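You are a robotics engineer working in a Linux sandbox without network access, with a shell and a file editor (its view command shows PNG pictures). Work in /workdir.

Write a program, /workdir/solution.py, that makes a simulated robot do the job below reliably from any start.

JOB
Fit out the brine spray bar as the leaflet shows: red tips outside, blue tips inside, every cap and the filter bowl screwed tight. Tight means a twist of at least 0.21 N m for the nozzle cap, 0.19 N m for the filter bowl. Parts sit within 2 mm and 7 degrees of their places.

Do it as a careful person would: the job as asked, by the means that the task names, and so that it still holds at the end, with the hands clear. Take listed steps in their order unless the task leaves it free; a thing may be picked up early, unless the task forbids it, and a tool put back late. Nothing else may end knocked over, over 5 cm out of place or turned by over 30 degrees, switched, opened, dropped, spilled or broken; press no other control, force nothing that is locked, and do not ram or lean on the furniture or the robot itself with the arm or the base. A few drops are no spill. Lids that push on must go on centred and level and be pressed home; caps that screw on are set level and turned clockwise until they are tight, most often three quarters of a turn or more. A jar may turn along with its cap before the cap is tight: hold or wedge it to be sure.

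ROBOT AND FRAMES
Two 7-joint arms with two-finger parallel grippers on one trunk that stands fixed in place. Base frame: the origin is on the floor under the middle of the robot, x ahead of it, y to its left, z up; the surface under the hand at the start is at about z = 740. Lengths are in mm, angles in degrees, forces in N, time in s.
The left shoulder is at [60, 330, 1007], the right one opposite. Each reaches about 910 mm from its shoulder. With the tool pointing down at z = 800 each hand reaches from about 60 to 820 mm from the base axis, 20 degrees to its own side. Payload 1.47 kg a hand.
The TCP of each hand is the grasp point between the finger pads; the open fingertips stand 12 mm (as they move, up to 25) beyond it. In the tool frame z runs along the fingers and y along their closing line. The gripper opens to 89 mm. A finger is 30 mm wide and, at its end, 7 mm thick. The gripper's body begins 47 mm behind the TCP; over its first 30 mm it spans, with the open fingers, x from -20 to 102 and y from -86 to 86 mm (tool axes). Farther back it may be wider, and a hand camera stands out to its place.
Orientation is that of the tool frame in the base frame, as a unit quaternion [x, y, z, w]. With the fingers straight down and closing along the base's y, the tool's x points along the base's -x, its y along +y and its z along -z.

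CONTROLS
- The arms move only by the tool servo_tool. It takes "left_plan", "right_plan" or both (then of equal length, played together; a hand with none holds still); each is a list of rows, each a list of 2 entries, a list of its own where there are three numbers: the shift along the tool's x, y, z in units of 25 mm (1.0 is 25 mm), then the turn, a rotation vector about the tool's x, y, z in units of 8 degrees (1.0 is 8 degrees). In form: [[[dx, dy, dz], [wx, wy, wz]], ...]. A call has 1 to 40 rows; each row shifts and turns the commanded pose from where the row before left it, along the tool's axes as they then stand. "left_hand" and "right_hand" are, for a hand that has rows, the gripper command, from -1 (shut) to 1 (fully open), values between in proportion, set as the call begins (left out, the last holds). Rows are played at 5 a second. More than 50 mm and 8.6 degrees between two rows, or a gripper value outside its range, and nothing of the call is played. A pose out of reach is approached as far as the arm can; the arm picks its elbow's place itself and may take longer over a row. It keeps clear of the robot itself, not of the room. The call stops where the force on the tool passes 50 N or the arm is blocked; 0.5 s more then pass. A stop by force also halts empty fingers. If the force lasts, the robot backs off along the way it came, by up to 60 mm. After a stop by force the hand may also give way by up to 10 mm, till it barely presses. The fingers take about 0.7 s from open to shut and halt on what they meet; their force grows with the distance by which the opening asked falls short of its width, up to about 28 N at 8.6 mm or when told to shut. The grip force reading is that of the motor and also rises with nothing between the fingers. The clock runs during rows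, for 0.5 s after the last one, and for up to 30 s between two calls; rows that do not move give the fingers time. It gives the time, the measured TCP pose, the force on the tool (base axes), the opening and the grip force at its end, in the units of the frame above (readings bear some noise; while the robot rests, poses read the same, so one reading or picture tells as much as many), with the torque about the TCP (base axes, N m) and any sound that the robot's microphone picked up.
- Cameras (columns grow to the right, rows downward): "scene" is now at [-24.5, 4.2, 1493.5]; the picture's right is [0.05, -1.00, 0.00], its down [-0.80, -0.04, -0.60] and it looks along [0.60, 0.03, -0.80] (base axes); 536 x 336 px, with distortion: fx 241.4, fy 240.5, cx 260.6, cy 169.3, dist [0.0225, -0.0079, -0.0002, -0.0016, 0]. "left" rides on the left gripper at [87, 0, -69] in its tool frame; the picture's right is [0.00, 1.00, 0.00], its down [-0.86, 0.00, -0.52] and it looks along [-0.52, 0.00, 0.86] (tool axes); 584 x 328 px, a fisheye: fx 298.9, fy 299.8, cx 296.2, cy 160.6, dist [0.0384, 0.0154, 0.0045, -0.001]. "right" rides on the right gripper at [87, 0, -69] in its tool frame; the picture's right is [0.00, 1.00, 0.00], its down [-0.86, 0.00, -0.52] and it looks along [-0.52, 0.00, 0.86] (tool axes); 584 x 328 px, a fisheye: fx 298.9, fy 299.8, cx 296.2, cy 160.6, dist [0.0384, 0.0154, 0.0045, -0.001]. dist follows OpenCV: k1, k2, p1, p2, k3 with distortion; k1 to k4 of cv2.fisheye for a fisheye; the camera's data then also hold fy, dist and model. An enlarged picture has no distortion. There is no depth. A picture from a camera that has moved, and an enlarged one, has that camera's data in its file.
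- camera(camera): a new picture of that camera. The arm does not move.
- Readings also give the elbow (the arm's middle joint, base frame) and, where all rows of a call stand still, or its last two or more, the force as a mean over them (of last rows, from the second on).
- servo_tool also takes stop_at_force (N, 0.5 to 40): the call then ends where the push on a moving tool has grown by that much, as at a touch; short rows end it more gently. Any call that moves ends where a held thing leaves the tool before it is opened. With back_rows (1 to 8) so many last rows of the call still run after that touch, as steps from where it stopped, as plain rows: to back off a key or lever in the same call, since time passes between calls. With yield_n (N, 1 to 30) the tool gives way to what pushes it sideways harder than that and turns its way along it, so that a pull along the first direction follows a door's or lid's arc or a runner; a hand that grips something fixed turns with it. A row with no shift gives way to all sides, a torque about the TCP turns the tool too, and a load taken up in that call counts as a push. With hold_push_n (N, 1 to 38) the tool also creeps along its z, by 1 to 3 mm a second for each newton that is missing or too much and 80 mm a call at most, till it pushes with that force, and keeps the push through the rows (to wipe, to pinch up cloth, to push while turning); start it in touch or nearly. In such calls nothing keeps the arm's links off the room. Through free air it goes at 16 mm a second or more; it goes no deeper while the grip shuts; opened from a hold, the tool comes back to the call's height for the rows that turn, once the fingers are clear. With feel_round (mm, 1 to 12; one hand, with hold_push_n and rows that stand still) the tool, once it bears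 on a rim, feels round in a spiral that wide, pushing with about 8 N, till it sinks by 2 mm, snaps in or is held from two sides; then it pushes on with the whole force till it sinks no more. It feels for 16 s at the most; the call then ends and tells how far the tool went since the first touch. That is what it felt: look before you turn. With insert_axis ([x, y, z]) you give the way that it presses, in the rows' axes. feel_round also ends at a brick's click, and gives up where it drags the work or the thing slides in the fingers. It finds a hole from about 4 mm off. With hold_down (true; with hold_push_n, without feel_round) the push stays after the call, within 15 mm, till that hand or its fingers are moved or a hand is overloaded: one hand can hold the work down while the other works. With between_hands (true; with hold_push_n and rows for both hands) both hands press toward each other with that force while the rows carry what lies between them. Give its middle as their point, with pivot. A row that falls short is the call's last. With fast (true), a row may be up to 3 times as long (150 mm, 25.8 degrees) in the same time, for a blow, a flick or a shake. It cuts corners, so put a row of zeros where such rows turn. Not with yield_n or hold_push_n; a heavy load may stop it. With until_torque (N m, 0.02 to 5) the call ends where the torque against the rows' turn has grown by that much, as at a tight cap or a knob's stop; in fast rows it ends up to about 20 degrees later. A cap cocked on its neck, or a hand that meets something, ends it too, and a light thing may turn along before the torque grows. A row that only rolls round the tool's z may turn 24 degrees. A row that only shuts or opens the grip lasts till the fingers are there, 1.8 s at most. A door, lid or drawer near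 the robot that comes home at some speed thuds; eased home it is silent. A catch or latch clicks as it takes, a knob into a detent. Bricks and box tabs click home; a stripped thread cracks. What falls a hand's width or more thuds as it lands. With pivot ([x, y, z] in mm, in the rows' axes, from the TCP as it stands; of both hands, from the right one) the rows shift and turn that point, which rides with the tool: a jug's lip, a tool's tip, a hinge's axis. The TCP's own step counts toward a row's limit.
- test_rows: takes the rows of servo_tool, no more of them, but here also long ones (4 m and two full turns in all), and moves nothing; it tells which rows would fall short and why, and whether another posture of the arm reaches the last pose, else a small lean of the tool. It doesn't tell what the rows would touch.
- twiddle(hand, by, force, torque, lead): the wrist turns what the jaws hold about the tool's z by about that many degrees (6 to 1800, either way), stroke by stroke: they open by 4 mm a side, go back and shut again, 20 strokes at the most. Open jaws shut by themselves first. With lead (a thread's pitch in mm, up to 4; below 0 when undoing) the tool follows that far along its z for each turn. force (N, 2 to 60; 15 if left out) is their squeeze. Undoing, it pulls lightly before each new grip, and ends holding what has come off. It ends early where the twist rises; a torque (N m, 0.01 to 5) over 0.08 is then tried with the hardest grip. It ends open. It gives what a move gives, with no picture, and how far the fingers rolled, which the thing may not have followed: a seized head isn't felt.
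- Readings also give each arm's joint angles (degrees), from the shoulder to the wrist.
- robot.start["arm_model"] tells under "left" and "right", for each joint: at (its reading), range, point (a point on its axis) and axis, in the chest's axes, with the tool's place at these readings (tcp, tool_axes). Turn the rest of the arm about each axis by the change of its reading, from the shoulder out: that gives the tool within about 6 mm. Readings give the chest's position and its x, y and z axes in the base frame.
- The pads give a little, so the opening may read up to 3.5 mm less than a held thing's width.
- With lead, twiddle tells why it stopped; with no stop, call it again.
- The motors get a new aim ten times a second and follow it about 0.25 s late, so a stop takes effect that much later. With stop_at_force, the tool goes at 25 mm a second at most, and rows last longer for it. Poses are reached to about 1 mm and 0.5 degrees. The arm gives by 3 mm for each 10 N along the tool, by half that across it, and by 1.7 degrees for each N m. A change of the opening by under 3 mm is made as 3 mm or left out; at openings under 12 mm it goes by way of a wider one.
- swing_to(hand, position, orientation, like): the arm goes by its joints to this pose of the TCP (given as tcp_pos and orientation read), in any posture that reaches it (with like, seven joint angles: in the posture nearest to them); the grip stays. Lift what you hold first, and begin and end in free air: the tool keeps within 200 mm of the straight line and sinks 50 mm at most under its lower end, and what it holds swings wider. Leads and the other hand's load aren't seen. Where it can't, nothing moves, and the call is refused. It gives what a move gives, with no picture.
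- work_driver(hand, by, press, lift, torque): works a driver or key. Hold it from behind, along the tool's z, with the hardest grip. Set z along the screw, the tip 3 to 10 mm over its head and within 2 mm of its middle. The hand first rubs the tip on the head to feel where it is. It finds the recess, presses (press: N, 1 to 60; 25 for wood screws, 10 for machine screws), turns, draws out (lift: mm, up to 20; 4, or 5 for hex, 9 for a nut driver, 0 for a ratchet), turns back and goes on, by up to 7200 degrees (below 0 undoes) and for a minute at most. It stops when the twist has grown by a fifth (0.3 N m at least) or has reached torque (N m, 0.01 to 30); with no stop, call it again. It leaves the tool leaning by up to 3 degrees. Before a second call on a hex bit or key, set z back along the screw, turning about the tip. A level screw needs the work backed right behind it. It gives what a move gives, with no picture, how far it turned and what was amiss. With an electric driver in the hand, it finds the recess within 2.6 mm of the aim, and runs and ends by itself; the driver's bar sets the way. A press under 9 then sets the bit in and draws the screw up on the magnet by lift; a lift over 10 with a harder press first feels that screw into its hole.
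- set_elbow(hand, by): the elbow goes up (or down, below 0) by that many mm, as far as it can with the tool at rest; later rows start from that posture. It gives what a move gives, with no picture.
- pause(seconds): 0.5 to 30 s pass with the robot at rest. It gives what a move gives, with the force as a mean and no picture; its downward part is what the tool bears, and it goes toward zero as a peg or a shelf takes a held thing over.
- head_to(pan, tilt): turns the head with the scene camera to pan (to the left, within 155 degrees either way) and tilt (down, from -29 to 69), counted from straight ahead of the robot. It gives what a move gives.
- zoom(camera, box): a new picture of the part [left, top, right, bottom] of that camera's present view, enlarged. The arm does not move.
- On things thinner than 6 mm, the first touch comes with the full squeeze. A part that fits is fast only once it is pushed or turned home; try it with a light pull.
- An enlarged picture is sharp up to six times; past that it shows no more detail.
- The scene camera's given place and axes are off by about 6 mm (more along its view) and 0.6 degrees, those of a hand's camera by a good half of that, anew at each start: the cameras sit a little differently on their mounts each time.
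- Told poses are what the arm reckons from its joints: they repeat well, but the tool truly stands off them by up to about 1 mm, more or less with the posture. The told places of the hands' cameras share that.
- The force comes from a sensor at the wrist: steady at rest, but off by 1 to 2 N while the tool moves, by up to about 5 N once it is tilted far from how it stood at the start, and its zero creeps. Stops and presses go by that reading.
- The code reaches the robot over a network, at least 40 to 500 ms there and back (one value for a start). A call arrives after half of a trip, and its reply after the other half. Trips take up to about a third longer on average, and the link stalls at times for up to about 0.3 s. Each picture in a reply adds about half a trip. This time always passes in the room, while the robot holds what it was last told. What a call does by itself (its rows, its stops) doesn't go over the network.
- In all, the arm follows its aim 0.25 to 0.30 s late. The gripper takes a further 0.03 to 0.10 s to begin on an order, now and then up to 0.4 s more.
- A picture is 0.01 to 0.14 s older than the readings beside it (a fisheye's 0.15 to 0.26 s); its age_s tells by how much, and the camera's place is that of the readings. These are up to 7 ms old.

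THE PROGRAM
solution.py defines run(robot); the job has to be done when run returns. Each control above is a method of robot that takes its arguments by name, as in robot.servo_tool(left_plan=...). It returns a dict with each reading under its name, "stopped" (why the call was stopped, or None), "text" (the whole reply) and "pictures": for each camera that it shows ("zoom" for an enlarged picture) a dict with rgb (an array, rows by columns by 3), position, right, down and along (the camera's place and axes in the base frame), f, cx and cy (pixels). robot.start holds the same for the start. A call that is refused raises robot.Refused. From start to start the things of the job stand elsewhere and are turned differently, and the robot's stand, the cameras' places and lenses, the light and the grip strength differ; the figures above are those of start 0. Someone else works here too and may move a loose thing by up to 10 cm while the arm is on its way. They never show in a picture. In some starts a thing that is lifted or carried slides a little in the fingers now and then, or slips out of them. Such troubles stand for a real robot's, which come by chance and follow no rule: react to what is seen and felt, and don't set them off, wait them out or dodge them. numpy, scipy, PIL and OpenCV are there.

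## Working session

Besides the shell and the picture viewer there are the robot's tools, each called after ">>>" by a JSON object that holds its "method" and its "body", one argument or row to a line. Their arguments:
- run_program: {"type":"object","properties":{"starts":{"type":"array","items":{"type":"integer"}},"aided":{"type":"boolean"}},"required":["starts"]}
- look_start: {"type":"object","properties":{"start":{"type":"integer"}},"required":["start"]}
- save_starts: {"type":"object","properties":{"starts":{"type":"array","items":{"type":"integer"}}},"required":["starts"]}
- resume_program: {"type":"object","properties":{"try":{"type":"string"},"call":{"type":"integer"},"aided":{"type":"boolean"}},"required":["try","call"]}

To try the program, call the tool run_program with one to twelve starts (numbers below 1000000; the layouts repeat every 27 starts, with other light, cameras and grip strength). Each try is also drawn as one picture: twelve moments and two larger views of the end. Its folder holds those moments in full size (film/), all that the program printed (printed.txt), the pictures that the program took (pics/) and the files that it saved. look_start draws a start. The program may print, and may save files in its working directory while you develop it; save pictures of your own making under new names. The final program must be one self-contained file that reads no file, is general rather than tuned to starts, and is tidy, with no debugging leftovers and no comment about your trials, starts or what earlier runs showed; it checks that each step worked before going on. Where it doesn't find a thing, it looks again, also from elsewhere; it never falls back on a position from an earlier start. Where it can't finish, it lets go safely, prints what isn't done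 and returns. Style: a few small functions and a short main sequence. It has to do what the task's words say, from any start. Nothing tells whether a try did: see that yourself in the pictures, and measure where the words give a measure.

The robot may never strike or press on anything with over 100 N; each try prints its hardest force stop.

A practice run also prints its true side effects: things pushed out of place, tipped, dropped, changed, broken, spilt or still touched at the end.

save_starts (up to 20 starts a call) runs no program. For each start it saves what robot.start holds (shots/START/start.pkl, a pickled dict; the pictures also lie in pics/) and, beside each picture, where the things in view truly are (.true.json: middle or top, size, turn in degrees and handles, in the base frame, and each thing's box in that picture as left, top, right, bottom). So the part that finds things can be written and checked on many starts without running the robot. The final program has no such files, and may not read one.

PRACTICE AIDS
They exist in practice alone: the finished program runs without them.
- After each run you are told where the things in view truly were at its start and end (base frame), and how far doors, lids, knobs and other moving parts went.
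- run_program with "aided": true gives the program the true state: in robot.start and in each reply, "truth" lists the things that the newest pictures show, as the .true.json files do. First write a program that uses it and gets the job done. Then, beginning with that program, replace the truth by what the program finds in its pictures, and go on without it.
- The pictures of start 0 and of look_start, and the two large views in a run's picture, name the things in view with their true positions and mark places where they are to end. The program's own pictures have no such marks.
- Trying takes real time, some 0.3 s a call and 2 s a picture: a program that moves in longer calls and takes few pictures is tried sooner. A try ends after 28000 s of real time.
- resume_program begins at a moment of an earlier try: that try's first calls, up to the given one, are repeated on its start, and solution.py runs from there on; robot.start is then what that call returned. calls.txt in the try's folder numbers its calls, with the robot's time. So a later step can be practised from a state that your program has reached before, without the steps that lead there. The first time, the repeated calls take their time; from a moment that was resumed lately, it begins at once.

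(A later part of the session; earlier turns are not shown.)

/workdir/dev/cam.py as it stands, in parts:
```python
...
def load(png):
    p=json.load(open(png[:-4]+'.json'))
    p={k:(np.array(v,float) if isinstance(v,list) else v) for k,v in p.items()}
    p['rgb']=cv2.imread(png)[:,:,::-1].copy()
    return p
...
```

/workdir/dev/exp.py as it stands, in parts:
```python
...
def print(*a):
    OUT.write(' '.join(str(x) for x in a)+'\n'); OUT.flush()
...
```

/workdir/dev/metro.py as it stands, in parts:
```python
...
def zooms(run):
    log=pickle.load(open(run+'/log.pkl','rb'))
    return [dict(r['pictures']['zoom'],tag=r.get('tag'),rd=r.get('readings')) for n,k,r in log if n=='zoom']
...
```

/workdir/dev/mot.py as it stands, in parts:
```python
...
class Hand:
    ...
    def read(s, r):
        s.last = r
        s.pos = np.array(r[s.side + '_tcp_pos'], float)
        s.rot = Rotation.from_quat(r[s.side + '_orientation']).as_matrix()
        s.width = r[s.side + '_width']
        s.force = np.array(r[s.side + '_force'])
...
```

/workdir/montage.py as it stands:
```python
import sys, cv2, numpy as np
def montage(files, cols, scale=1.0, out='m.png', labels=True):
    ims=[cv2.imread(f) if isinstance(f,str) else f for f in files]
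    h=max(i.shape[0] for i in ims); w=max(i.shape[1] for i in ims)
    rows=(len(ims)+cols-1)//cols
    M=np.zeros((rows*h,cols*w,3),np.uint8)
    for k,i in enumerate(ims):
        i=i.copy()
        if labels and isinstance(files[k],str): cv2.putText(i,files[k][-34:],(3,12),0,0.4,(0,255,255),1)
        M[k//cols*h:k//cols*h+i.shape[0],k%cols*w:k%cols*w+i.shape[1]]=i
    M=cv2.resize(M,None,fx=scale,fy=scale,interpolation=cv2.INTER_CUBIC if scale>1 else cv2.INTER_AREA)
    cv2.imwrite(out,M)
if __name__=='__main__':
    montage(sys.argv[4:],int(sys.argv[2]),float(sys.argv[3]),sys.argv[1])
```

```bash
cd /workdir && cat runs/014_start{12,4,16}/out.txt | cut -c1-150; python3 - <<'E'
import pickle,sys,numpy as np,cv2
from montage import montage
ims=[]
for s in (12,4,16):
    for n,k,r in pickle.load(open(f'runs/014_start{s}/log.pkl','rb')):
        if n=='zoom':
            p=r['pictures']['zoom']; im=p['rgb'][:,:,::-1]
            if s==12: print(im.shape,p['f'],p['cx'],p['cy'])
            ims.append(cv2.copyMakeBorder(im,0,584-im.shape[0],0,584-im.shape[1],0))
montage(ims,6,.55,'v/a.png')
E
```

```text
park left [-0.4  0.2 -0.2] [13.8, -30.8, -16.3, 132.2, -8.5, 77.7, -111.5] [-40.1, 370.0, 1284.0] None
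park right [-0.8 -0.1 -0.4] [-85.9, -30.2, -13.6, 132.2, -7.0, 77.4, 126.9] [40.0, -227.9, 1286.1] None
park left [-0.1 -0.1  0.4] [-17.0, -33.5, -26.5, 131.7, -14.5, 79.3, -105.5] [-64.0, 317.1, 1276.9] None
park right [-0.7 -0.3 -0.1] [-72.6, -29.7, 11.0, 132.0, 5.5, 77.5, 114.3] [38.8, -231.0, 1287.1] None
park left [-0.4 -0.1  0.1] [-75.5, -29.9, 12.4, 131.9, 6.2, 77.7, 113.8] [44.9, 229.0, 1287.0] None
park right [-0.1  0.2  0.2] [-7.2, -36.2, -32.7, 131.4, -18.6, 80.8, -101.3] [-80.0, -341.0, 1270.1] NoneTraceback (most recent call last):
  File "<stdin>", line 5, in <module>
FileNotFoundError: [Errno 2] No such file or directory: 'runs/014_start12/log.pkl'
```

View /workdir/v/a.png

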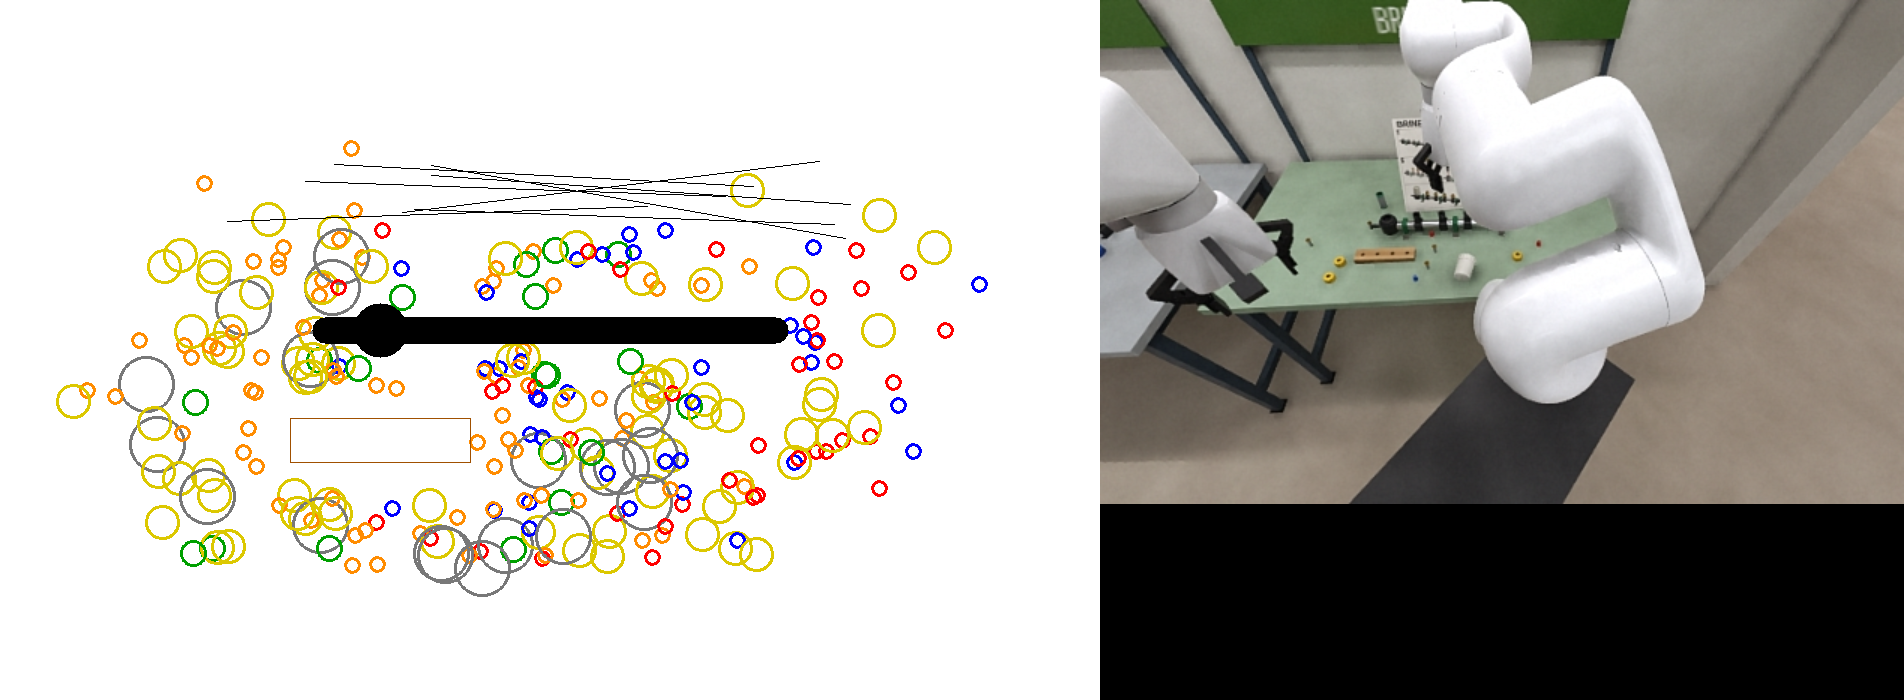

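```bash
cd /workdir && ls runs/014_start12/pics | head -20; cat runs/014_start12/pics/*zoom*.json | head -c 700; python3 - <<'E'
import glob,cv2
from montage import montage
ims=[]
for s in (12,4,16):
    f=sorted(glob.glob(f'runs/014_start{s}/pics/*.png'))[-3:]
    ims+=[cv2.resize(cv2.imread(x),(536,336)) for x in f]
montage(ims,3,1.1,'v/a.png')
E
```

```text
000_left.json
000_left.png
000_right.json
000_right.png
000_scene.json
000_scene.png
001_left.json
001_left.png
002_right.json
002_right.png
006_scene.json
006_scene.png
007_zoom.json
007_zoom.png
008_zoom.json
008_zoom.png
{"position": [-48.2, -59.8, 1497.2], "right": [-0.7435, -0.6687, 0.0], "down": [-0.5146, 0.5721, -0.6386], "along": [0.4271, -0.4748, -0.7695], "f": 363.2, "cx": 254.3, "cy": 190.5, "age_s": 0.024}{"position": [-48.2, -59.8, 1497.2], "right": [-0.7435, -0.6687, 0.0], "down": [-0.5146, 0.5721, -0.6386], "along": [0.4271, -0.4748, -0.7695], "f": 529.9, "cx": 248.7, "cy": 202.3, "age_s": 0.044}
```

View /workdir/v/a.png

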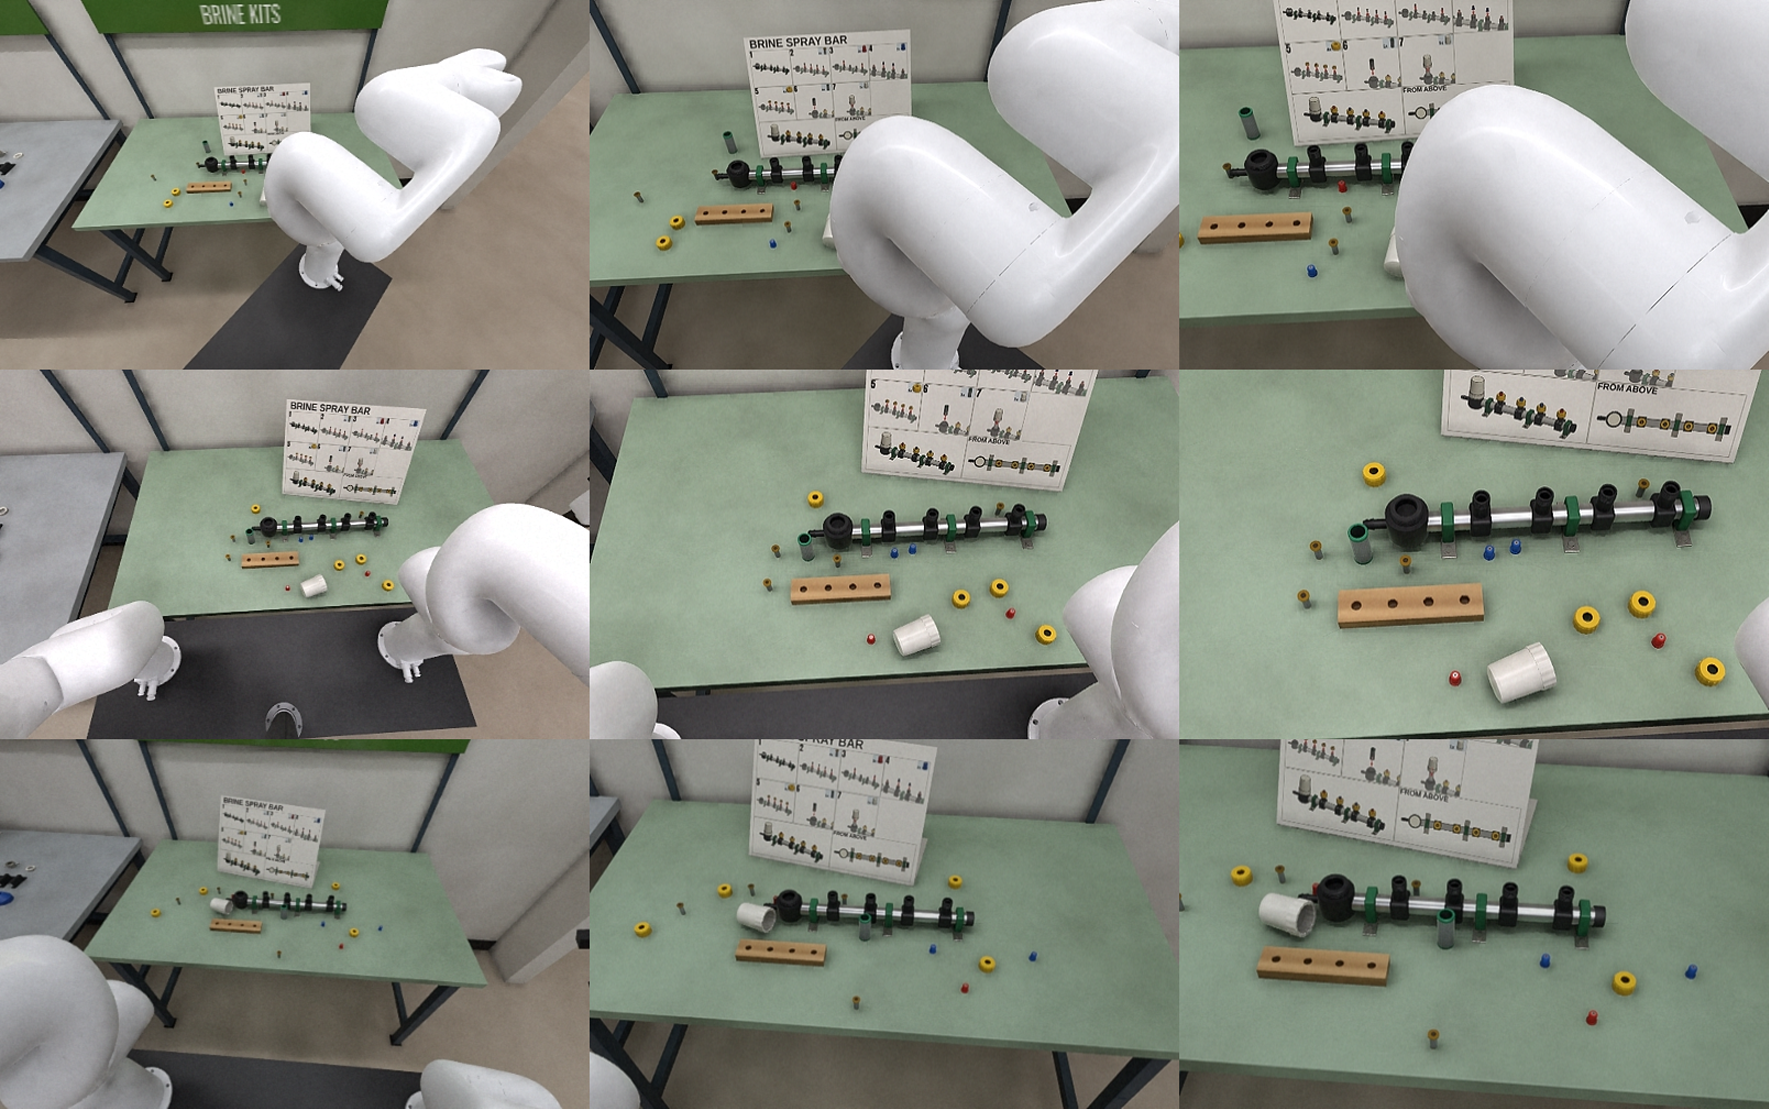

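```bash
cd /workdir && cat > dev/c1.py <<'E'
from metro import *
import glob
def chroma(rgb):
    l=np.log(cv2.GaussianBlur(rgb.astype(np.float32),(0,0),1)+6); return l[...,0]-l[...,1],l[...,2]-l[...,1],l.max(2)
def ref(a,b,v):
    m=(a+b<-.16)&(a+b>-.6)&(abs(a-b)<.3)&(v>4.2); return np.median(a[m]),np.median(b[m]),np.median(v[m]),m.mean()
plots=[]
for s in (0,7,11,5):
    for h in('left','right'):
        Z=[p for r in ('007','008') for p in zooms(f'runs/{r}_start{s}') if p['tag'].endswith(h)]
        R=np.array([ref(*chroma(p['rgb'])) for p in Z]); print(s,h,np.median(R,0).round(2),R.min(0).round(2),R.max(0).round(2))
        im=np.full((480,480,3),255,np.uint8)
        for k in np.arange(-2,2.1,.5): c=int(240+k*110); im[c]=220; im[:,c]=220
        for p in Z[::-1]:
            a,b,v=chroma(p['rgb']); a=a-np.median(R[:,0]); b=b-np.median(R[:,1])
            x=np.clip(240+a*110,0,479).astype(int)[::4,::4]; y=np.clip(240-b*110,0,479).astype(int)[::4,::4]
            im[y,x]=p['rgb'][::4,::4,::-1]
        plots.append(im)
montage(plots,4,1,'v/a.png')
E
python3 dev/c1.py
```

```text
0 left [-0.13 -0.11  5.02  0.47] [-0.14 -0.14  4.85  0.31] [-0.12 -0.1   5.26  0.96]
0 right [-0.08 -0.18  4.95  0.59] [-0.09 -0.19  4.51  0.29] [-0.08 -0.16  5.11  0.95]
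7 left [-0.12 -0.16  4.85  0.48] [-0.13 -0.18  4.62  0.32] [-0.11 -0.14  5.06  0.94]
7 right [-0.15 -0.15  4.7   0.54] [-0.17 -0.16  4.45  0.31] [-0.14 -0.13  4.92  0.95]
11 left [-0.1  -0.14  5.18  0.5 ] [-0.11 -0.16  4.94  0.35] [-0.08 -0.11  5.37  0.96]
11 right [-0.09 -0.15  4.91  0.49] [-0.1  -0.18  4.54  0.24] [-0.08 -0.13  5.11  0.95]
5 left [-0.11 -0.14  5.07  0.53] [-0.12 -0.17  4.83  0.28] [-0.09 -0.12  5.24  0.96]
5 right [-0.14 -0.14  5.    0.54] [-0.15 -0.16  4.74  0.32] [-0.13 -0.12  5.17  0.96]
```

View /workdir/v/a.png

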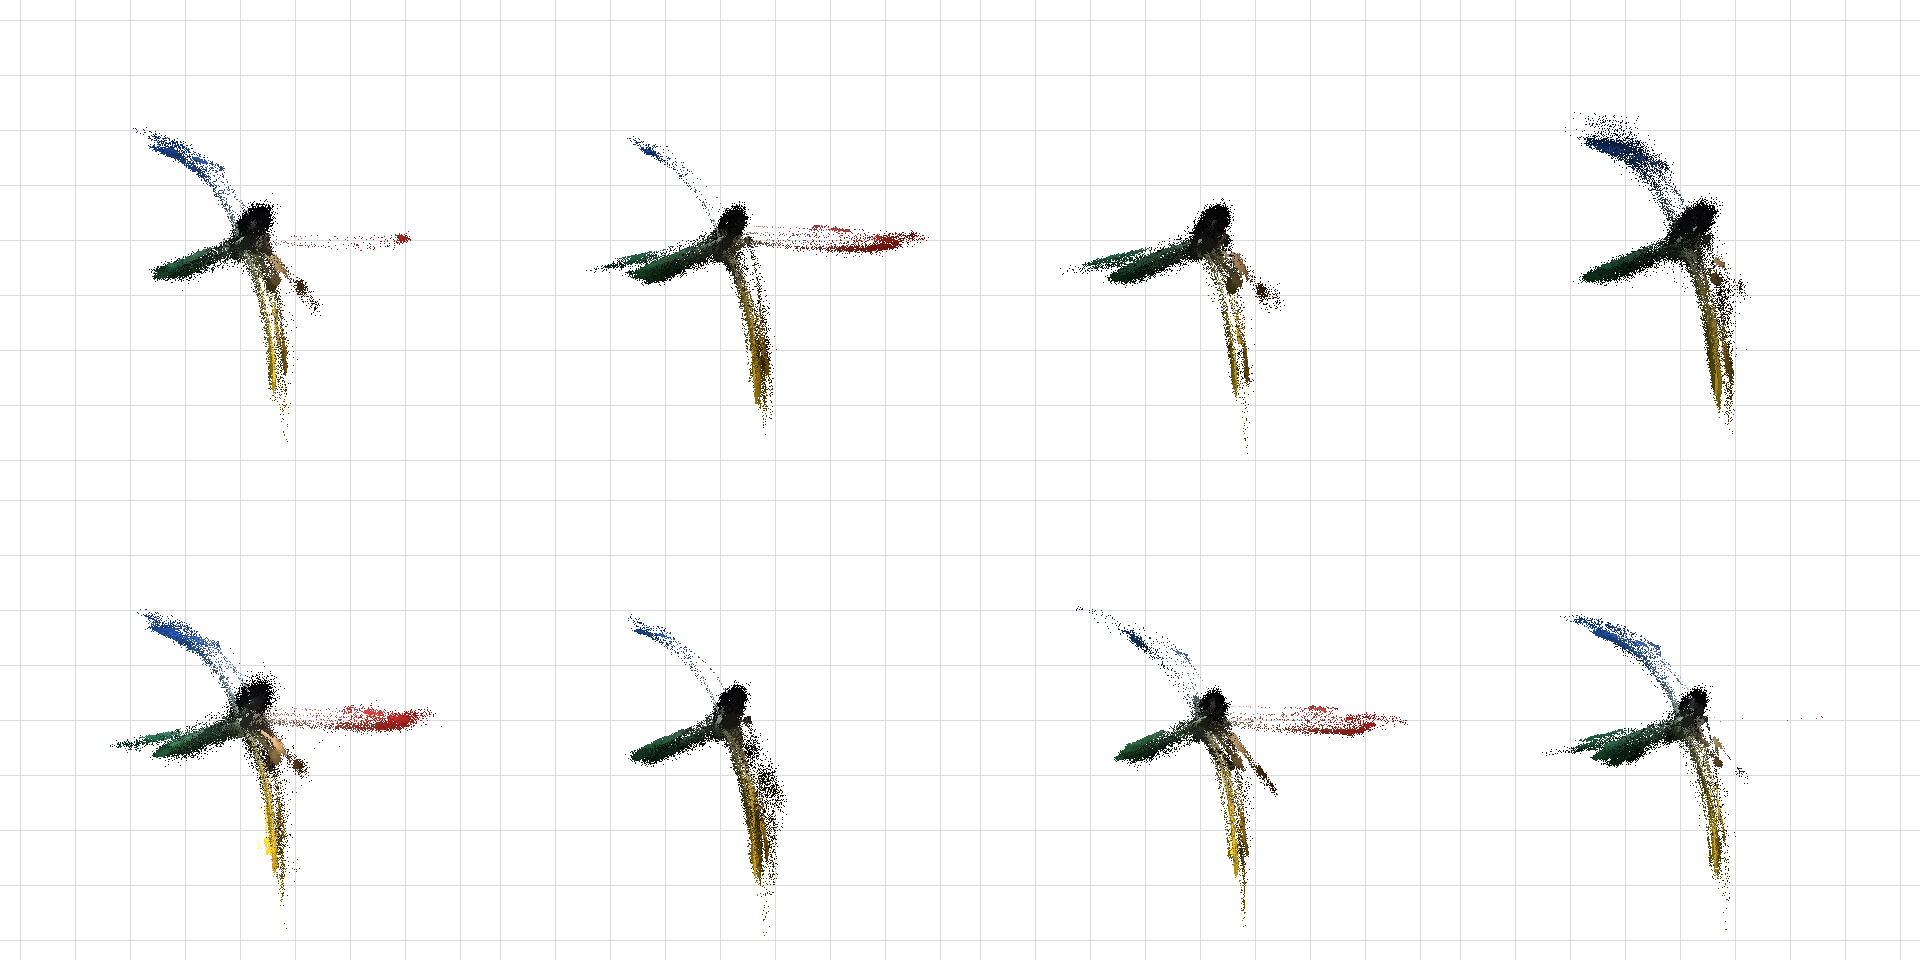

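```bash
cd /workdir && cat > dev/s1_shapes.py <<'E'
"""Fits out the brine spray bar: strainers, red tips, blue tips, caps, filter screen, filter bowl.

Lengths are in mm and angles in degrees, in the base frame unless a comment says otherwise.
"""
from dataclasses import dataclass, replace

import cv2
import numpy as np
from scipy.ndimage import gaussian_filter1d
from scipy.optimize import least_squares
from scipy.spatial.transform import Rotation

TABLE = 740.0
UP = np.array([0.0, 0.0, 1.0])


class Trouble(Exception):
    """A step did not work out."""


# ---------------------------------------------------------------- shapes

def unit(vector):
    return vector / np.linalg.norm(vector, axis=-1, keepdims=True)


def heading(degrees):
    angle = np.radians(degrees)
    return np.stack([np.cos(angle), np.sin(angle), 0 * angle], -1)


def bearing(vector):
    return np.degrees(np.arctan2(vector[..., 1], vector[..., 0]))


def spun(vector):
    """The rotation matrix of a rotation vector in degrees."""
    return Rotation.from_rotvec(vector, degrees=True).as_matrix()


def apart(a, b):
    """The level distance between points."""
    return np.linalg.norm((a - b)[..., :2], axis=-1)


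def raised(point, z):
    return np.array([point[0], point[1], z])


def corners(boxes):
    """The eight corners of each box (x0, x1, y0, y1, z0, z1)."""
    return np.array([[(x, y, z) for x in b[0:2] for y in b[2:4] for z in b[4:6]] for b in boxes], float)


COLOURED, GREY, HOLLOW = 1, 2, 3


@dataclass(frozen=True)
class Kind:
    """A part as it stands when fitted; heights count from its foot."""
    name: str
    colour: str
    pieces: tuple    # cone pieces: lower radius, lower height, upper radius, upper height, surface
    disc: tuple      # radius and surface of the disc on its top
    lying: tuple     # on its side: height of its middle and slope of its axis
    width: float     # across the pads
    holds: tuple     # standing: height that the pads hold, and how far the fingertips pass it
    side_hold: float  # lying: height that the pads hold
    rights: float    # the tilt from which it drops onto its foot
    seat: float      # height of its foot over the table when set in
    mouth: float     # height of its foot over the table when it meets the bar
    home: float      # height of its foot over the table at the end

    @property
    def length(self):
        return self.pieces[-1][3]

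    @property
    def radius(self):
        return max(piece[0] for piece in self.pieces)


STRAINER = Kind('strainer', 'yellow',
                ((5.1, 0, 5.1, 1.5, COLOURED), (5, 1.5, 5, 26, GREY), (7.5, 26, 7.5, 28, COLOURED)),
                (3.5, GREY), (6.4, 5), 15, ((27, 7),), 27, 0, 48, 78, 48)
RED_TIP = Kind('red tip', 'red',
               ((7.5, 0, 7.5, 2, COLOURED), (6, 2, 6, 16, COLOURED), (6, 16, 4.8, 18, COLOURED)),
               (3, GREY), (6.7, -6), 12, ((12, 5),), 12, 25, 76, 78, 76)
BLUE_TIP = replace(RED_TIP, name='blue tip', colour='blue')
CAP = Kind('cap', 'yellow', ((15.7, 0, 15.7, 14, COLOURED), (15.7, 14, 14.3, 16, COLOURED)),
           (6.5, HOLLOW), (15.8, 0), 32, ((10, 7),), 8, 30, 71, 82, 66)
SCREEN = Kind('filter screen', 'green',
              ((12.5, 0, 12.5, 5, COLOURED), (12, 5, 12, 55, GREY), (12.5, 55, 12.5, 60, COLOURED)),
              (9.5, HOLLOW), (12.5, 0), 25, ((30, 14), (48, 14)), 36, 0, 52, 62, 52)
BOWL = Kind('filter bowl', 'grey',
            ((26.7, 0, 26.7, 16, COLOURED), (25.3, 16, 22.5, 64, COLOURED), (22.5, 64, 20, 68, COLOURED)),
            (1, COLOURED), (25.4, -4), 54, ((11, 7),), 44, 0, 57, 62, 52)
KINDS = (STRAINER, RED_TIP, BLUE_TIP, CAP, SCREEN, BOWL)

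# Fixed things in their own frames: x along the thing, z over the table. The bar's origin is under the filter head.
NOZZLES = (95.0, 175.0, 255.0, 335.0)
CLAMPS = (52.0, 215.0, 373.0)
RIM, BORE = 78.0, 8.08
BAR = ([(-55, -27, -6, 6, 27, 41), (27, 385, -12.5, 12.5, 21, 47), (380, 396, -15, 15, 19, 49),
        (-27, 27, -11, 11, 0, 64), (-11, 11, -27, 27, 0, 64), (-21, 21, -21, 21, 0, 64)]
       + [box for x in NOZZLES for box in ((x - 14, x + 14, -17, 17, 17, 51), (x - 11, x + 11, -11, 11, 51, RIM))]
       + [box for x in CLAMPS for box in ((x - 7, x + 7, -18, 18, 0, 52), (x - 9, x + 9, -42, 42, 0, 6))])
BLOCK = [(-91, 91, -23, 23, 0, 19)]
LEAFLET = [(-215, 215, z / 2 - 6, 200, z, z + 30) for z in range(0, 270, 30)]


@dataclass
class Fixture:
    boxes: list
    origin: np.ndarray
    yaw: float

    def world(self, points):
        return self.origin + np.asarray(points, float) @ spun(self.yaw * UP).T


@dataclass(eq=False)
class Part:
    kind: Kind
    middle: np.ndarray
    axis: np.ndarray
    score: float = 0.0

    def at(self, height):
        return self.middle + self.axis * (height - self.kind.length / 2)

    @property
    def tilt(self):
        return np.degrees(np.arccos(np.clip(self.axis[2], -1, 1)))

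    def moved(self, turn, shift):
        return replace(self, middle=turn @ self.middle + shift, axis=turn @ self.axis)

    def ring(self, radius, height, count=48):
        across = unit(np.cross(self.axis, [0.6, 0.64, 0.48]))
        spokes = heading(np.arange(count) * 360 / count)[:, :2] @ [across, np.cross(self.axis, across)]
        return self.at(height) + radius * spokes

    def hull(self):
        return np.vstack([self.ring(r, h, 16) for p in self.kind.pieces for r, h in (p[0:2], p[2:4])])


def standing(kind, foot):
    return Part(kind, foot + UP * kind.length / 2, UP)


def rest_poses(kind, place):
    """The ways in which a part can rest on the table."""
    height, slope = kind.lying
    upright = standing(kind, raised(place, TABLE))
    axes = heading(np.arange(0, 360, 15)) * np.cos(np.radians(slope)) + UP * np.sin(np.radians(slope))
    flipped = [] if kind is SCREEN else [replace(upright, axis=-UP)]
    return [upright] + flipped + [Part(kind, raised(place, TABLE + height), axis) for axis in axes]


E
cat > dev/s2_vision.py <<'E'
# ---------------------------------------------------------------- seeing

# Each colour is a set of bounds (p, q, least, softness) on p * log(R/G) + q * log(B/G), with the table at zero,
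# and a mix of R, G and B that rises toward it.
COLOURS = {
    'red': ([(1, 0, 0.5, 0.2), (0, 1, -0.27, 0.08)], (1, -1, 0)),
    'blue': ([(-1, 1, 0.6, 0.2), (0, 1, 0.2, 0.1)], (-1, 0, 1)),
    'green': ([(-1, 0, 0.25, 0.12), (0, -1, -0.1, 0.08)], (-1, 1, 0)),
    'yellow': ([(-1, -1, 0.18, 0.1), (1, 0, 0.03, 0.06)], (0.5, 0.5, -1)),
    'wood': ([(1, 0, 0.16, 0.04), (0, -1, 0.05, 0.04), (1, 1, -0.2, 0.06)], None),
    'grey': ([(1, 1, 0.1, 0.05), (1, -1, -0.16, 0.05), (-1, 1, -0.2, 0.05)], (1.2, -1.9, 1.2)),
    'table': ([(1, 1, -0.16, 0.05), (-1, -1, -0.1, 0.05), (1, -1, -0.12, 0.05), (-1, 1, -0.13, 0.05)], None),
}


class View:
    """An enlarged picture. The mount holds the camera's shift and turn from its told place, in its own axes."""

    def __init__(self, picture, mount, hidden=()):
        self.rgb = picture['rgb'].astype(np.float32)
        self.f, self.centre = picture['f'], np.array([picture['cx'], picture['cy']])
        self.told = np.array(picture['position']), np.array([picture[k] for k in ('right', 'down', 'along')]).T
        self.mount, self.hidden = mount, hidden
        logs = np.log(cv2.GaussianBlur(self.rgb, (0, 0), 0.8) + 6)
        a, b, value = logs[..., 0] - logs[..., 1], logs[..., 2] - logs[..., 1], logs.max(2)
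        table = (a + b < -0.16) & (a + b > -0.5) & (abs(a - b) < 0.2) & (value > 4.1)
        usual = (-0.11, -0.14, 5.0)
        tint = [np.median(c[table]) for c in (a, b, value)] if table.mean() > 0.05 else usual
        self.a, self.b, self.value = a - tint[0], b - tint[1], value - tint[2]
        self.balanced = self.rgb * np.exp(-np.array([tint[0], 0, tint[1]]) - tint[2]).astype(np.float32)

    def frame(self):
        position, axes = self.told
        return position + axes @ self.mount[:3], axes @ spun(self.mount[3:])

    def project(self, points):
        position, axes = self.frame()
        local = (points - position) @ axes
        return self.centre + self.f * local[..., :2] / np.maximum(local[..., 2:], 5)

    def ground(self, pixel, z):
        position, axes = self.frame()
        ray = axes @ np.append((pixel - self.centre) / self.f, 1)
        return position + ray * (z - position[2]) / ray[2]

    def scale(self, point):
        """Pixels to a millimetre at a point."""
        position, axes = self.frame()
        return self.f / max((point - position) @ axes[:, 2], 5)

    def fill(self, image, points, value, corner=0):
        hull = cv2.convexHull(np.clip((self.project(points) - corner) * 16, -1e6, 1e6).astype(np.int32))
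        cv2.fillConvexPoly(image, hull, value, shift=4)

    def cover(self, solids, margin=0):
        """The pixels that convex solids take up."""
        image = np.zeros(self.value.shape, np.uint8)
        for points in solids:
            self.fill(image, points, 1)
        return cv2.dilate(image, np.ones((2 * margin + 1,) * 2, np.uint8)) > 0

    def evidence(self, colour):
        """For each pixel, from 1 (has the colour) by 0 (can't tell) to -1."""
        lit = np.clip((self.value + 1.0) / 0.3, 0, 1)
        if colour == 'shade':
            image = np.minimum(self.value, -0.7)
        elif colour == 'black':
            image = np.clip(np.minimum(-0.5 - self.value, 2 * (self.a + self.b + 0.05)) / 0.15, -1, 1)
        else:
            bounds = [(p * self.a + q * self.b - least) / soft for p, q, least, soft in COLOURS[colour][0]]
            image = np.clip(np.min(bounds, 0), -1, 1)
            image = image * np.where((image > 0) & (colour not in ('grey', 'table')), self.value > -2, lit)
        return np.where(self.cover(self.hidden), 0, image).astype(np.float32)

    def strength(self, colour):
        """A picture whose steepest rise lies on the edge of things of that colour."""
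        return -self.value if colour == 'shade' else self.balanced @ np.array(COLOURS[colour][1], np.float32)


def sample(image, pixels):
    pixels = pixels.astype(np.float32)
    return cv2.remap(image, pixels[..., 0], pixels[..., 1], cv2.INTER_LINEAR)


def locate(views, marks, middle, span, step, yaws):
    """Finds where marks (x, y, z over the table, colour, weight) suit the pictures best: origin, yaw, score."""
    extent = max(np.hypot(mark[0], mark[1]) for mark in marks)
    inner, outer = int(span / step), int((span + extent) / step) + 2
    steps = np.arange(-outer, outer + 1) * step
    grid = np.stack(np.meshgrid(steps, steps, [0.0], indexing='ij'), -1)[:, :, 0] + raised(middle, TABLE)
    maps = {}
    for z, colour in {mark[2:4] for mark in marks}:
        layers = np.array([sample(view.evidence(colour), view.project(grid + UP * z)) for view in views])
        maps[z, colour] = cv2.blur(layers.sum(0) / np.maximum((layers != 0).sum(0), 1).astype(np.float32), (3, 3))
    best, size = (None, 0, -np.inf), 2 * inner + 1
    for yaw in yaws:
        offsets = np.rint(np.array([mark[:2] for mark in marks]) @ spun(yaw * UP)[:2, :2].T / step).astype(int)
        total = np.zeros((size, size), np.float32)
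        for (i, j), mark in zip(offsets + outer - inner, marks):
            total += mark[4] * maps[mark[2:4]][i:i + size, j:j + size]
        i, j = np.unravel_index(total.argmax(), total.shape)
        if total[i, j] > best[2]:
            best = grid[i + outer - inner, j + outer - inner], yaw, total[i, j]
    return best[0], best[1], best[2] / sum(abs(mark[4]) for mark in marks)


BAR_MARKS = ([(x, y, 60, 'black', 1) for x, y in ((0, 0), (14, 0), (-14, 0), (0, 14), (0, -14))]
             + [(x, y, z, 'black', 1) for x in NOZZLES for y, z in ((0, 76), (-9, 48), (9, 48))]
             + [(x, y, 48, 'green', 1) for x in CLAMPS for y in (-10, 0, 10)]
             + [(x, 0, 44, 'green', -1) for x in (135, 295)] + [(x, 0, 44, 'table', -1) for x in (135, 295)]
             + [(x, y, 0, 'table', 0.5) for x in (0, 135, 295, 400) for y in (-75, 95)])
BLOCK_MARKS = [(x * (90 + d * end), y * (22 + d * (not end)), 18, 'wood', -np.sign(d))
               for d in (-12, -3, 3, 12) for side in (-1, 1)
               for x, y, end in [(x, side, False) for x in (-0.95, -0.5, 0, 0.5, 0.95)]
               + [(side, y, True) for y in (-0.6, 0, 0.6)]]
LEAFLET_MARKS = ([(x, y, 0, 'table', w) for x in range(-200, 201, 50) for y, w in ((-20, 1), (-5, 1))]
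                 + [(x, z / 2, z, 'grey', 1) for x in range(-200, 201, 50) for z in (6, 20)]
                 + [(side * x, z / 2, z, 'grey', w) for side in (-1, 1) for z in (10, 30, 50)
                    for x, w in ((190, 1), (204, 1), (216, -1), (230, -1))])


def place_fixture(views, boxes, marks, middle, span, yaws):
    """A coarse search, then a fine one; None if the thing isn't there."""
    origin, yaw, _ = locate(views, marks, middle, span, 5, yaws)
    origin, yaw, score = locate(views, marks, origin, 20, 1.5, yaw + np.arange(-3, 3.1, 0.5))
    return Fixture(boxes, origin, yaw) if score > 0.4 else None


def paint(view, part, corner=0, shape=None):
    """The part's surfaces as the view would show them."""
    image = np.zeros(shape or view.value.shape, np.uint8)
    sight = view.frame()[0] - part.at(0)
    eye, kind = sight @ part.axis, part.kind
    for r0, h0, r1, h1, surface in sorted(kind.pieces, key=lambda p: -abs(eye - (p[1] + p[3]) / 2)):
        view.fill(image, np.vstack([part.ring(r0, h0), part.ring(r1, h1)]), surface, corner)
    if eye > kind.length or (kind is CAP and unit(sight) @ part.axis < -0.75):
        view.fill(image, part.ring(kind.disc[0], kind.length), kind.disc[1], corner)
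    elif eye < 0 and kind is SCREEN:
        view.fill(image, part.ring(kind.disc[0], 0), kind.disc[1], corner)
    return image


def window(image, corner, shape):
    """A part of a picture, with zeros beyond its edge."""
    return cv2.warpAffine(image, np.float32([[1, 0, -corner[0]], [0, 1, -corner[1]]]), shape[::-1],
                          flags=cv2.INTER_NEAREST)


def slide(view, part, colour, grey, span):
    """Shifts a part on its level to where it explains the evidence best; its score is the area explained."""
    pixels = view.project(part.hull())
    corner = np.floor(pixels.min(0)).astype(int)
    shape = tuple(np.ceil(pixels.max(0) - corner + 1).astype(int)[::-1])
    pad, surfaces = int(span * view.scale(part.middle)), paint(view, part, corner, shape)
    around = (shape[0] + 2 * pad, shape[1] + 2 * pad)
    total = sum(cv2.matchTemplate(window(image, corner - pad, around), weights.astype(np.float32), cv2.TM_CCORR)
                for image, weights in ((colour, (surfaces == COLOURED) - 0.5 * (surfaces > COLOURED)),
                                       (grey, 0.3 * (surfaces == GREY))))
    _, score, _, place = cv2.minMaxLoc(total)
    middle = view.ground(view.project(part.middle) + place - pad, part.middle[2])
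    return replace(part, middle=middle, score=score)


def outline(view, part):
    """Points on the edge of a part's coloured surfaces, with their outward normals in the picture."""
    kind, sight = part.kind, view.frame()[0] - part.middle
    rings = {p[i:i + 2] for p in kind.pieces for i in (0, 2)} | {(kind.disc[0], kind.length)}
    points = [part.ring(r, h) for r, h in rings]
    tangents = [np.cross(part.axis, ring - part.middle) for ring in points]
    toward = sight - part.axis * (sight @ part.axis)
    distance = np.linalg.norm(toward) + 1e-6
    for r0, h0, r1, h1, _ in kind.pieces:
        cosine = (r0 + (r1 - r0) / (h1 - h0) * (sight @ part.axis + kind.length / 2 - h0)) / distance
        for side in (-1, 1) if abs(cosine) < 1 else ():
            spoke = (cosine * toward + side * np.sqrt(1 - cosine ** 2) * np.cross(part.axis, toward)) / distance
            ends = part.at(h0) + r0 * spoke, part.at(h1) + r1 * spoke
            points.append(np.linspace(*ends, int((h1 - h0) / kind.radius * 6) + 3)[1:-1])
            tangents.append(np.tile(ends[1] - ends[0], (len(points[-1]), 1)))
    points = np.vstack(points)
    pixels = view.project(points)
    normals = unit(view.project(points + 0.1 * unit(np.vstack(tangents))) - pixels + 1e-9) @ [[0, 1], [-1, 0]]
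    surfaces = paint(view, part)
    sides = [np.clip(np.rint(pixels + side * 2 * normals).astype(int), 0, np.array(surfaces.shape[::-1]) - 1)
             for side in (-1, 1)]
    back, front = [surfaces[p[:, 1], p[:, 0]] for p in sides]
    keep = ((back == COLOURED) != (front == COLOURED)) & (back != HOLLOW) & (front != HOLLOW)
    return points[keep], (normals * np.where(back == COLOURED, 1, -1)[:, None])[keep]


def find_edges(view, colour, points, normals, span):
    """Looks along the normals for where the colour falls off: points, normals and pixels of the edges found."""
    if len(points) == 0:
        return points, normals, normals
    pixels, reach = view.project(points), max(span * view.scale(points[0]), 3.5)
    steps = np.arange(-reach - 3, reach + 3, 0.25)
    lines = pixels[:, None] + steps[:, None] * normals[:, None]
    image, sideways = view.strength(colour), (normals @ [[0, 1], [-1, 0]])[:, None]
    profile = np.mean([sample(image, lines + k * sideways) for k in (-2, -1, 0, 1, 2)], 0)
    fall = -4 * gaussian_filter1d(profile, 4, axis=1, order=1, mode='nearest')
    index = (fall * np.exp(-0.5 * (steps / reach) ** 2)).argmax(1)
    found = pixels + steps[index, None] * normals
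    inside = ((lines[:, [0, -1]] > 2) & (lines[:, [0, -1]] < np.array(image.shape[::-1]) - 3)).all((1, 2))
    good = inside & (abs(steps[index]) < reach) & (fall[np.arange(len(fall)), index] > 0.012)
    return points[good], normals[good], found[good]


def refine(view, part, give, sway, axes=np.eye(3), spans=(3, 1.5, 0.8, 0.5)):
    """Fits a part's outline to the picture. Along the axes it may move by about give and turn by about sway.

    The score is the share of the outline that lies on an edge.
    """
    state, fitted, share = np.zeros(6), part, 0.0
    prior = np.diag(1 / np.array([*give, *sway], float) ** 2)
    for span in spans:
        wanted, normals = outline(view, fitted)
        points, normals, pixels = find_edges(view, part.kind.colour, wanted, normals, span)
        if len(points) < 8:
            return replace(fitted, score=0.0)
        scale, now = view.scale(fitted.middle), view.project(points)
        errors = ((pixels - now) * normals).sum(1) / scale
        by_shift = np.stack([((view.project(points + 0.1 * a) - now) * normals).sum(1) for a in axes.T], 1) * 10 / scale
        slopes = np.hstack([by_shift, np.radians(np.cross((points - fitted.middle) @ axes, by_shift))])
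        noise, change = max(0.15, 0.7 / scale), np.zeros(6)
        for tolerance in np.geomspace(max(span, noise), max(span / 5, noise), 6):
            weights = 0.2 / noise ** 2 / (1 + ((errors - slopes @ change) / tolerance) ** 2) ** 2
            change = np.linalg.solve(slopes.T * weights @ slopes + prior, slopes.T @ (weights * errors) - prior @ state)
        state += change
        share = (abs(errors - slopes @ change) < 2.5 * noise).sum() / len(wanted)
        fitted = replace(part, middle=part.middle + axes @ state[:3], axis=spun(axes @ state[3:]) @ part.axis)
    return replace(fitted, score=share)


def likeness(view, part, colour):
    """From 0 to 1: how well a part's surfaces have its colour, and their surroundings don't."""
    surfaces = paint(view, part)
    if not (surfaces == COLOURED).any():
        return 0.0
    distance = cv2.distanceTransform((surfaces == 0).astype(np.uint8), cv2.DIST_L2, 3) / view.scale(part.middle)
    band = (distance > 1) & (distance < 2 + part.kind.radius / 3)
    return colour[surfaces == COLOURED].mean() - np.maximum(colour[band], 0).sum() / max(band.sum(), 1)


def recognise(view, kinds, pixel, colour, grey):
    """The part, at rest on the table, that explains a patch of colour best."""
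    guesses = []
    for kind in kinds:
        poses = rest_poses(kind, view.ground(pixel, TABLE + kind.length / 2))
        first = sorted((slide(view, p, colour, grey, kind.length * 0.6) for p in poses), key=lambda p: -p.score)
        guesses += [slide(view, part, colour, grey, 4) for part in first[:5]]
    best = max(guesses, key=lambda part: part.score * (1.03 if part.tilt < 1 else 1))
    best = refine(view, best, (3, 3, 0.1), (0.2, 0.2, 10))
    return replace(best, score=likeness(view, best, colour))


def detect(view, solids, kinds=KINDS):
    """The parts that lie on the table in a view. Solids are known things that may hide them or mimic them."""
    known, table, parts = view.cover(solids, 2), view.evidence('table'), []
    grey = np.where(known, 0, view.evidence('grey')).astype(np.float32)
    scale = view.scale(view.ground(np.array(known.shape[::-1]) / [2, 4], TABLE))
    for name in dict.fromkeys(kind.colour for kind in kinds):
        group = [kind for kind in KINDS if kind.colour == name]
        colour = view.evidence(name)
        colour[known] = np.maximum(colour[known], 0) * (name not in ('green', 'grey'))
        fresh = (colour > 0.3) & ~known
        for _ in range(25):
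            _, labels, stats, middles = cv2.connectedComponentsWithStats(fresh.astype(np.uint8))
            areas = stats[1:, cv2.CC_STAT_AREA]
            if not len(areas) or areas.max() < (600 if name == 'grey' else 25) * scale ** 2:
                break
            index = areas.argmax() + 1
            patch = labels == index
            border = (cv2.dilate(patch.astype(np.uint8), np.ones((int(12 * scale),) * 2)) > 0) & ~patch & ~known
            if (table[border] > 0).sum() > 0.25 * border.sum() and areas.max() < 9000 * scale ** 2:
                part = recognise(view, group, middles[index], colour, grey)
                spot = view.cover([part.hull()], int(scale + 1))
                if part.score > 0.35 and (spot & patch).any():
                    parts.append(part)
                    colour[spot], patch = 0, spot
            fresh &= ~patch
    return parts


E
cat > dev/lib.py <<'E'
import sys,pickle,glob,json,time
sys.path.insert(0,'/workdir'); sys.path.insert(0,'/workdir/dev')
from montage import montage
for _f in sorted(glob.glob('/workdir/dev/s[0-9]_*.py')): exec(compile(open(_f).read(),_f,'exec'))
np.set_printoptions(suppress=True,linewidth=200,precision=2)
def bgr(v,g=.7): return (255*(v.rgb[:,:,::-1]/255)**g).astype(np.uint8).copy()
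def draw_part(im,v,p,col=(255,0,255)):
    pts,n=outline(v,p)
    for u in v.project(pts): cv2.circle(im,tuple(np.rint(u*16).astype(int)),14,col,-1,cv2.LINE_AA,4)
def draw_fix(im,v,f,col=(0,0,255)):
    for c in f.world(corners(f.boxes)):
        u=(np.clip(v.project(c),-3000,3000)*16).astype(np.int32); cv2.polylines(im,[cv2.convexHull(u)],True,col,1,cv2.LINE_AA,4)
def load_pic(png):
    p=json.load(open(png[:-4]+'.json')); p['rgb']=cv2.imread(png)[:,:,::-1].copy(); return p
def zooms(run):
    log=pickle.load(open(run+'/log.pkl','rb'))
    return [dict(r['pictures']['zoom'],tag=r.get('tag'),rd=r.get('readings'),truth=r.get('truth')) for n,k,r in log if n=='zoom']
_x3=np.load('/workdir/dev/x3.npy')[6:].reshape(8,6)
_g=[(2.92,-.04,-.65),(4.07,.2,-1.63),(1.47,-.24,-.27),(1.49,-.05,-.79),(1.46,.35,-.97),(2.11,.91,-.74),(3.77,.1,-1.5),(2.88,.17,-.67)]
MOUNT={}
for _i,_k in enumerate([(s,h) for s in(0,7,11,5) for h in('left','right')]):
    MOUNT[_k]=_x3[_i].copy(); MOUNT[_k][:3]+=np.array(_g[_i])@np.array([[0,-.856,-.517],[1,0,0],[0,-.517,.856]])
NAMES={'tip strainer':STRAINER,'red spray tip':RED_TIP,'blue spray tip':BLUE_TIP,'nozzle cap':CAP,'filter screen':SCREEN,'filter bowl':BOWL}
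E
cat > dev/t1.py <<'E'
from lib import *
ims=[]
for s in (0,7,11,5):
    Z=[p for p in zooms(f'runs/007_start{s}') if not p['tag'].startswith('finger')]
    T=pickle.load(open(f'runs/007_start{s}/log.pkl','rb'))[-1][2]
    for i,p in enumerate(Z):
        name,h=p['tag'].rsplit(' ',1); v=View(p,MOUNT[s,h]); t=time.time(); K=NAMES[name]
        D=[d for d in detect(v,[],[K])]; im=bgr(v); txt=''
        for d in D:
            draw_part(im,v,d); tr=min(T,key=lambda t:np.linalg.norm(t['centre']-d.middle))
            if np.linalg.norm(v.project(d.middle)-292)<150: txt+=f' {d.kind.name} {d.middle-tr["centre"]} tilt {d.tilt:.0f} b {bearing(d.axis):.0f}/{tr["yaw"]} s {d.score:.2f}'
        if i%3==2 or not txt: print(s,name,f'{time.time()-t:.1f}s',len(D),txt)
        if s==0 and i%3!=1: ims.append(im[92:492,92:492] if 'bowl' not in name else cv2.resize(im,(400,400)))
montage(ims,6,.8,'v/a.png')
E
python3 dev/t1.py
```

```text
0 red spray tip 0.1s 1  red tip [-0.67 -0.79 -0.  ] tilt 0 b 170/180.0 s 0.95
0 nozzle cap 0.4s 1  cap [-6.68 -1.13  7.79] tilt 90 b 1/135.0 s 0.87
0 blue spray tip 0.1s 1  blue tip [-0.1   0.79 -0.  ] tilt 0 b 176/-18.0 s 0.90
0 filter bowl 0.5s 1  filter bowl [-0.14 -0.58  0.41] tilt 94 b -40/-37.0 s 0.85
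0 tip strainer 0.4s 1  strainer [ 0.27 -0.48 -0.01] tilt 0 b -164/-176.0 s 0.89
0 filter screen 0.6s 1  filter screen [-0.72 -1.06 -0.01] tilt 0 b 131/82.0 s 0.82
7 tip strainer 0.4s 1  strainer [ 2.28 -0.21 -0.  ] tilt 0 b -160/70.0 s 0.88
7 filter screen 0.3s 1  filter screen [ 1.2  -0.4  -0.01] tilt 0 b -152/-82.0 s 0.78
7 nozzle cap 0.5s 1  cap [-4.9  -0.11  7.8 ] tilt 90 b -1/-9.0 s 0.83
7 filter bowl 0.5s 1  filter bowl [ 1.03 -0.03  0.4 ] tilt 94 b 99/99.0 s 0.95
7 blue spray tip 0.3s 2  blue tip [ 1.52  0.26 -0.  ] tilt 0 b 171/-75.0 s 0.91
11 red spray tip 0.2s 1  red tip [ 0.28  1.03 -0.  ] tilt 0 b -169/-24.0 s 0.93
11 nozzle cap 0.5s 1  cap [-6.28  0.2   7.8 ] tilt 90 b 0/-20.0 s 0.85
11 blue spray tip 0.1s 1  blue tip [ 0.08  0.55 -0.  ] tilt 0 b -173/-159.0 s 0.90
11 tip strainer 0.4s 1  strainer [ 1.56  1.83 -0.  ] tilt 0 b -177/175.0 s 0.88
11 filter bowl 0.5s 1  filter bowl [-0.47  0.07  0.4 ] tilt 94 b -73/-72.0 s 0.90
11 filter screen 0.3s 0 
11 filter screen 0.4s 0 
11 filter screen 0.4s 0 
5 filter screen 0.2s 1  filter screen [-0.15  0.21 -0.01] tilt 0 b 159/-74.0 s 0.81
5 red spray tip 0.2s 1  red tip [ 0.76 -0.16 -0.  ] tilt 0 b -178/-176.0 s 0.95
5 nozzle cap 0.4s 1  cap [-5.11 -0.18  7.8 ] tilt 90 b 6/77.0 s 0.87
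5 blue spray tip 0.1s 1  blue tip [-0.58  0.46 -0.  ] tilt 0 b 179/-119.0 s 0.90
5 tip strainer 0.4s 1  strainer [ 0.56 -0.02 -0.01] tilt 0 b 180/90.0 s 0.87
```

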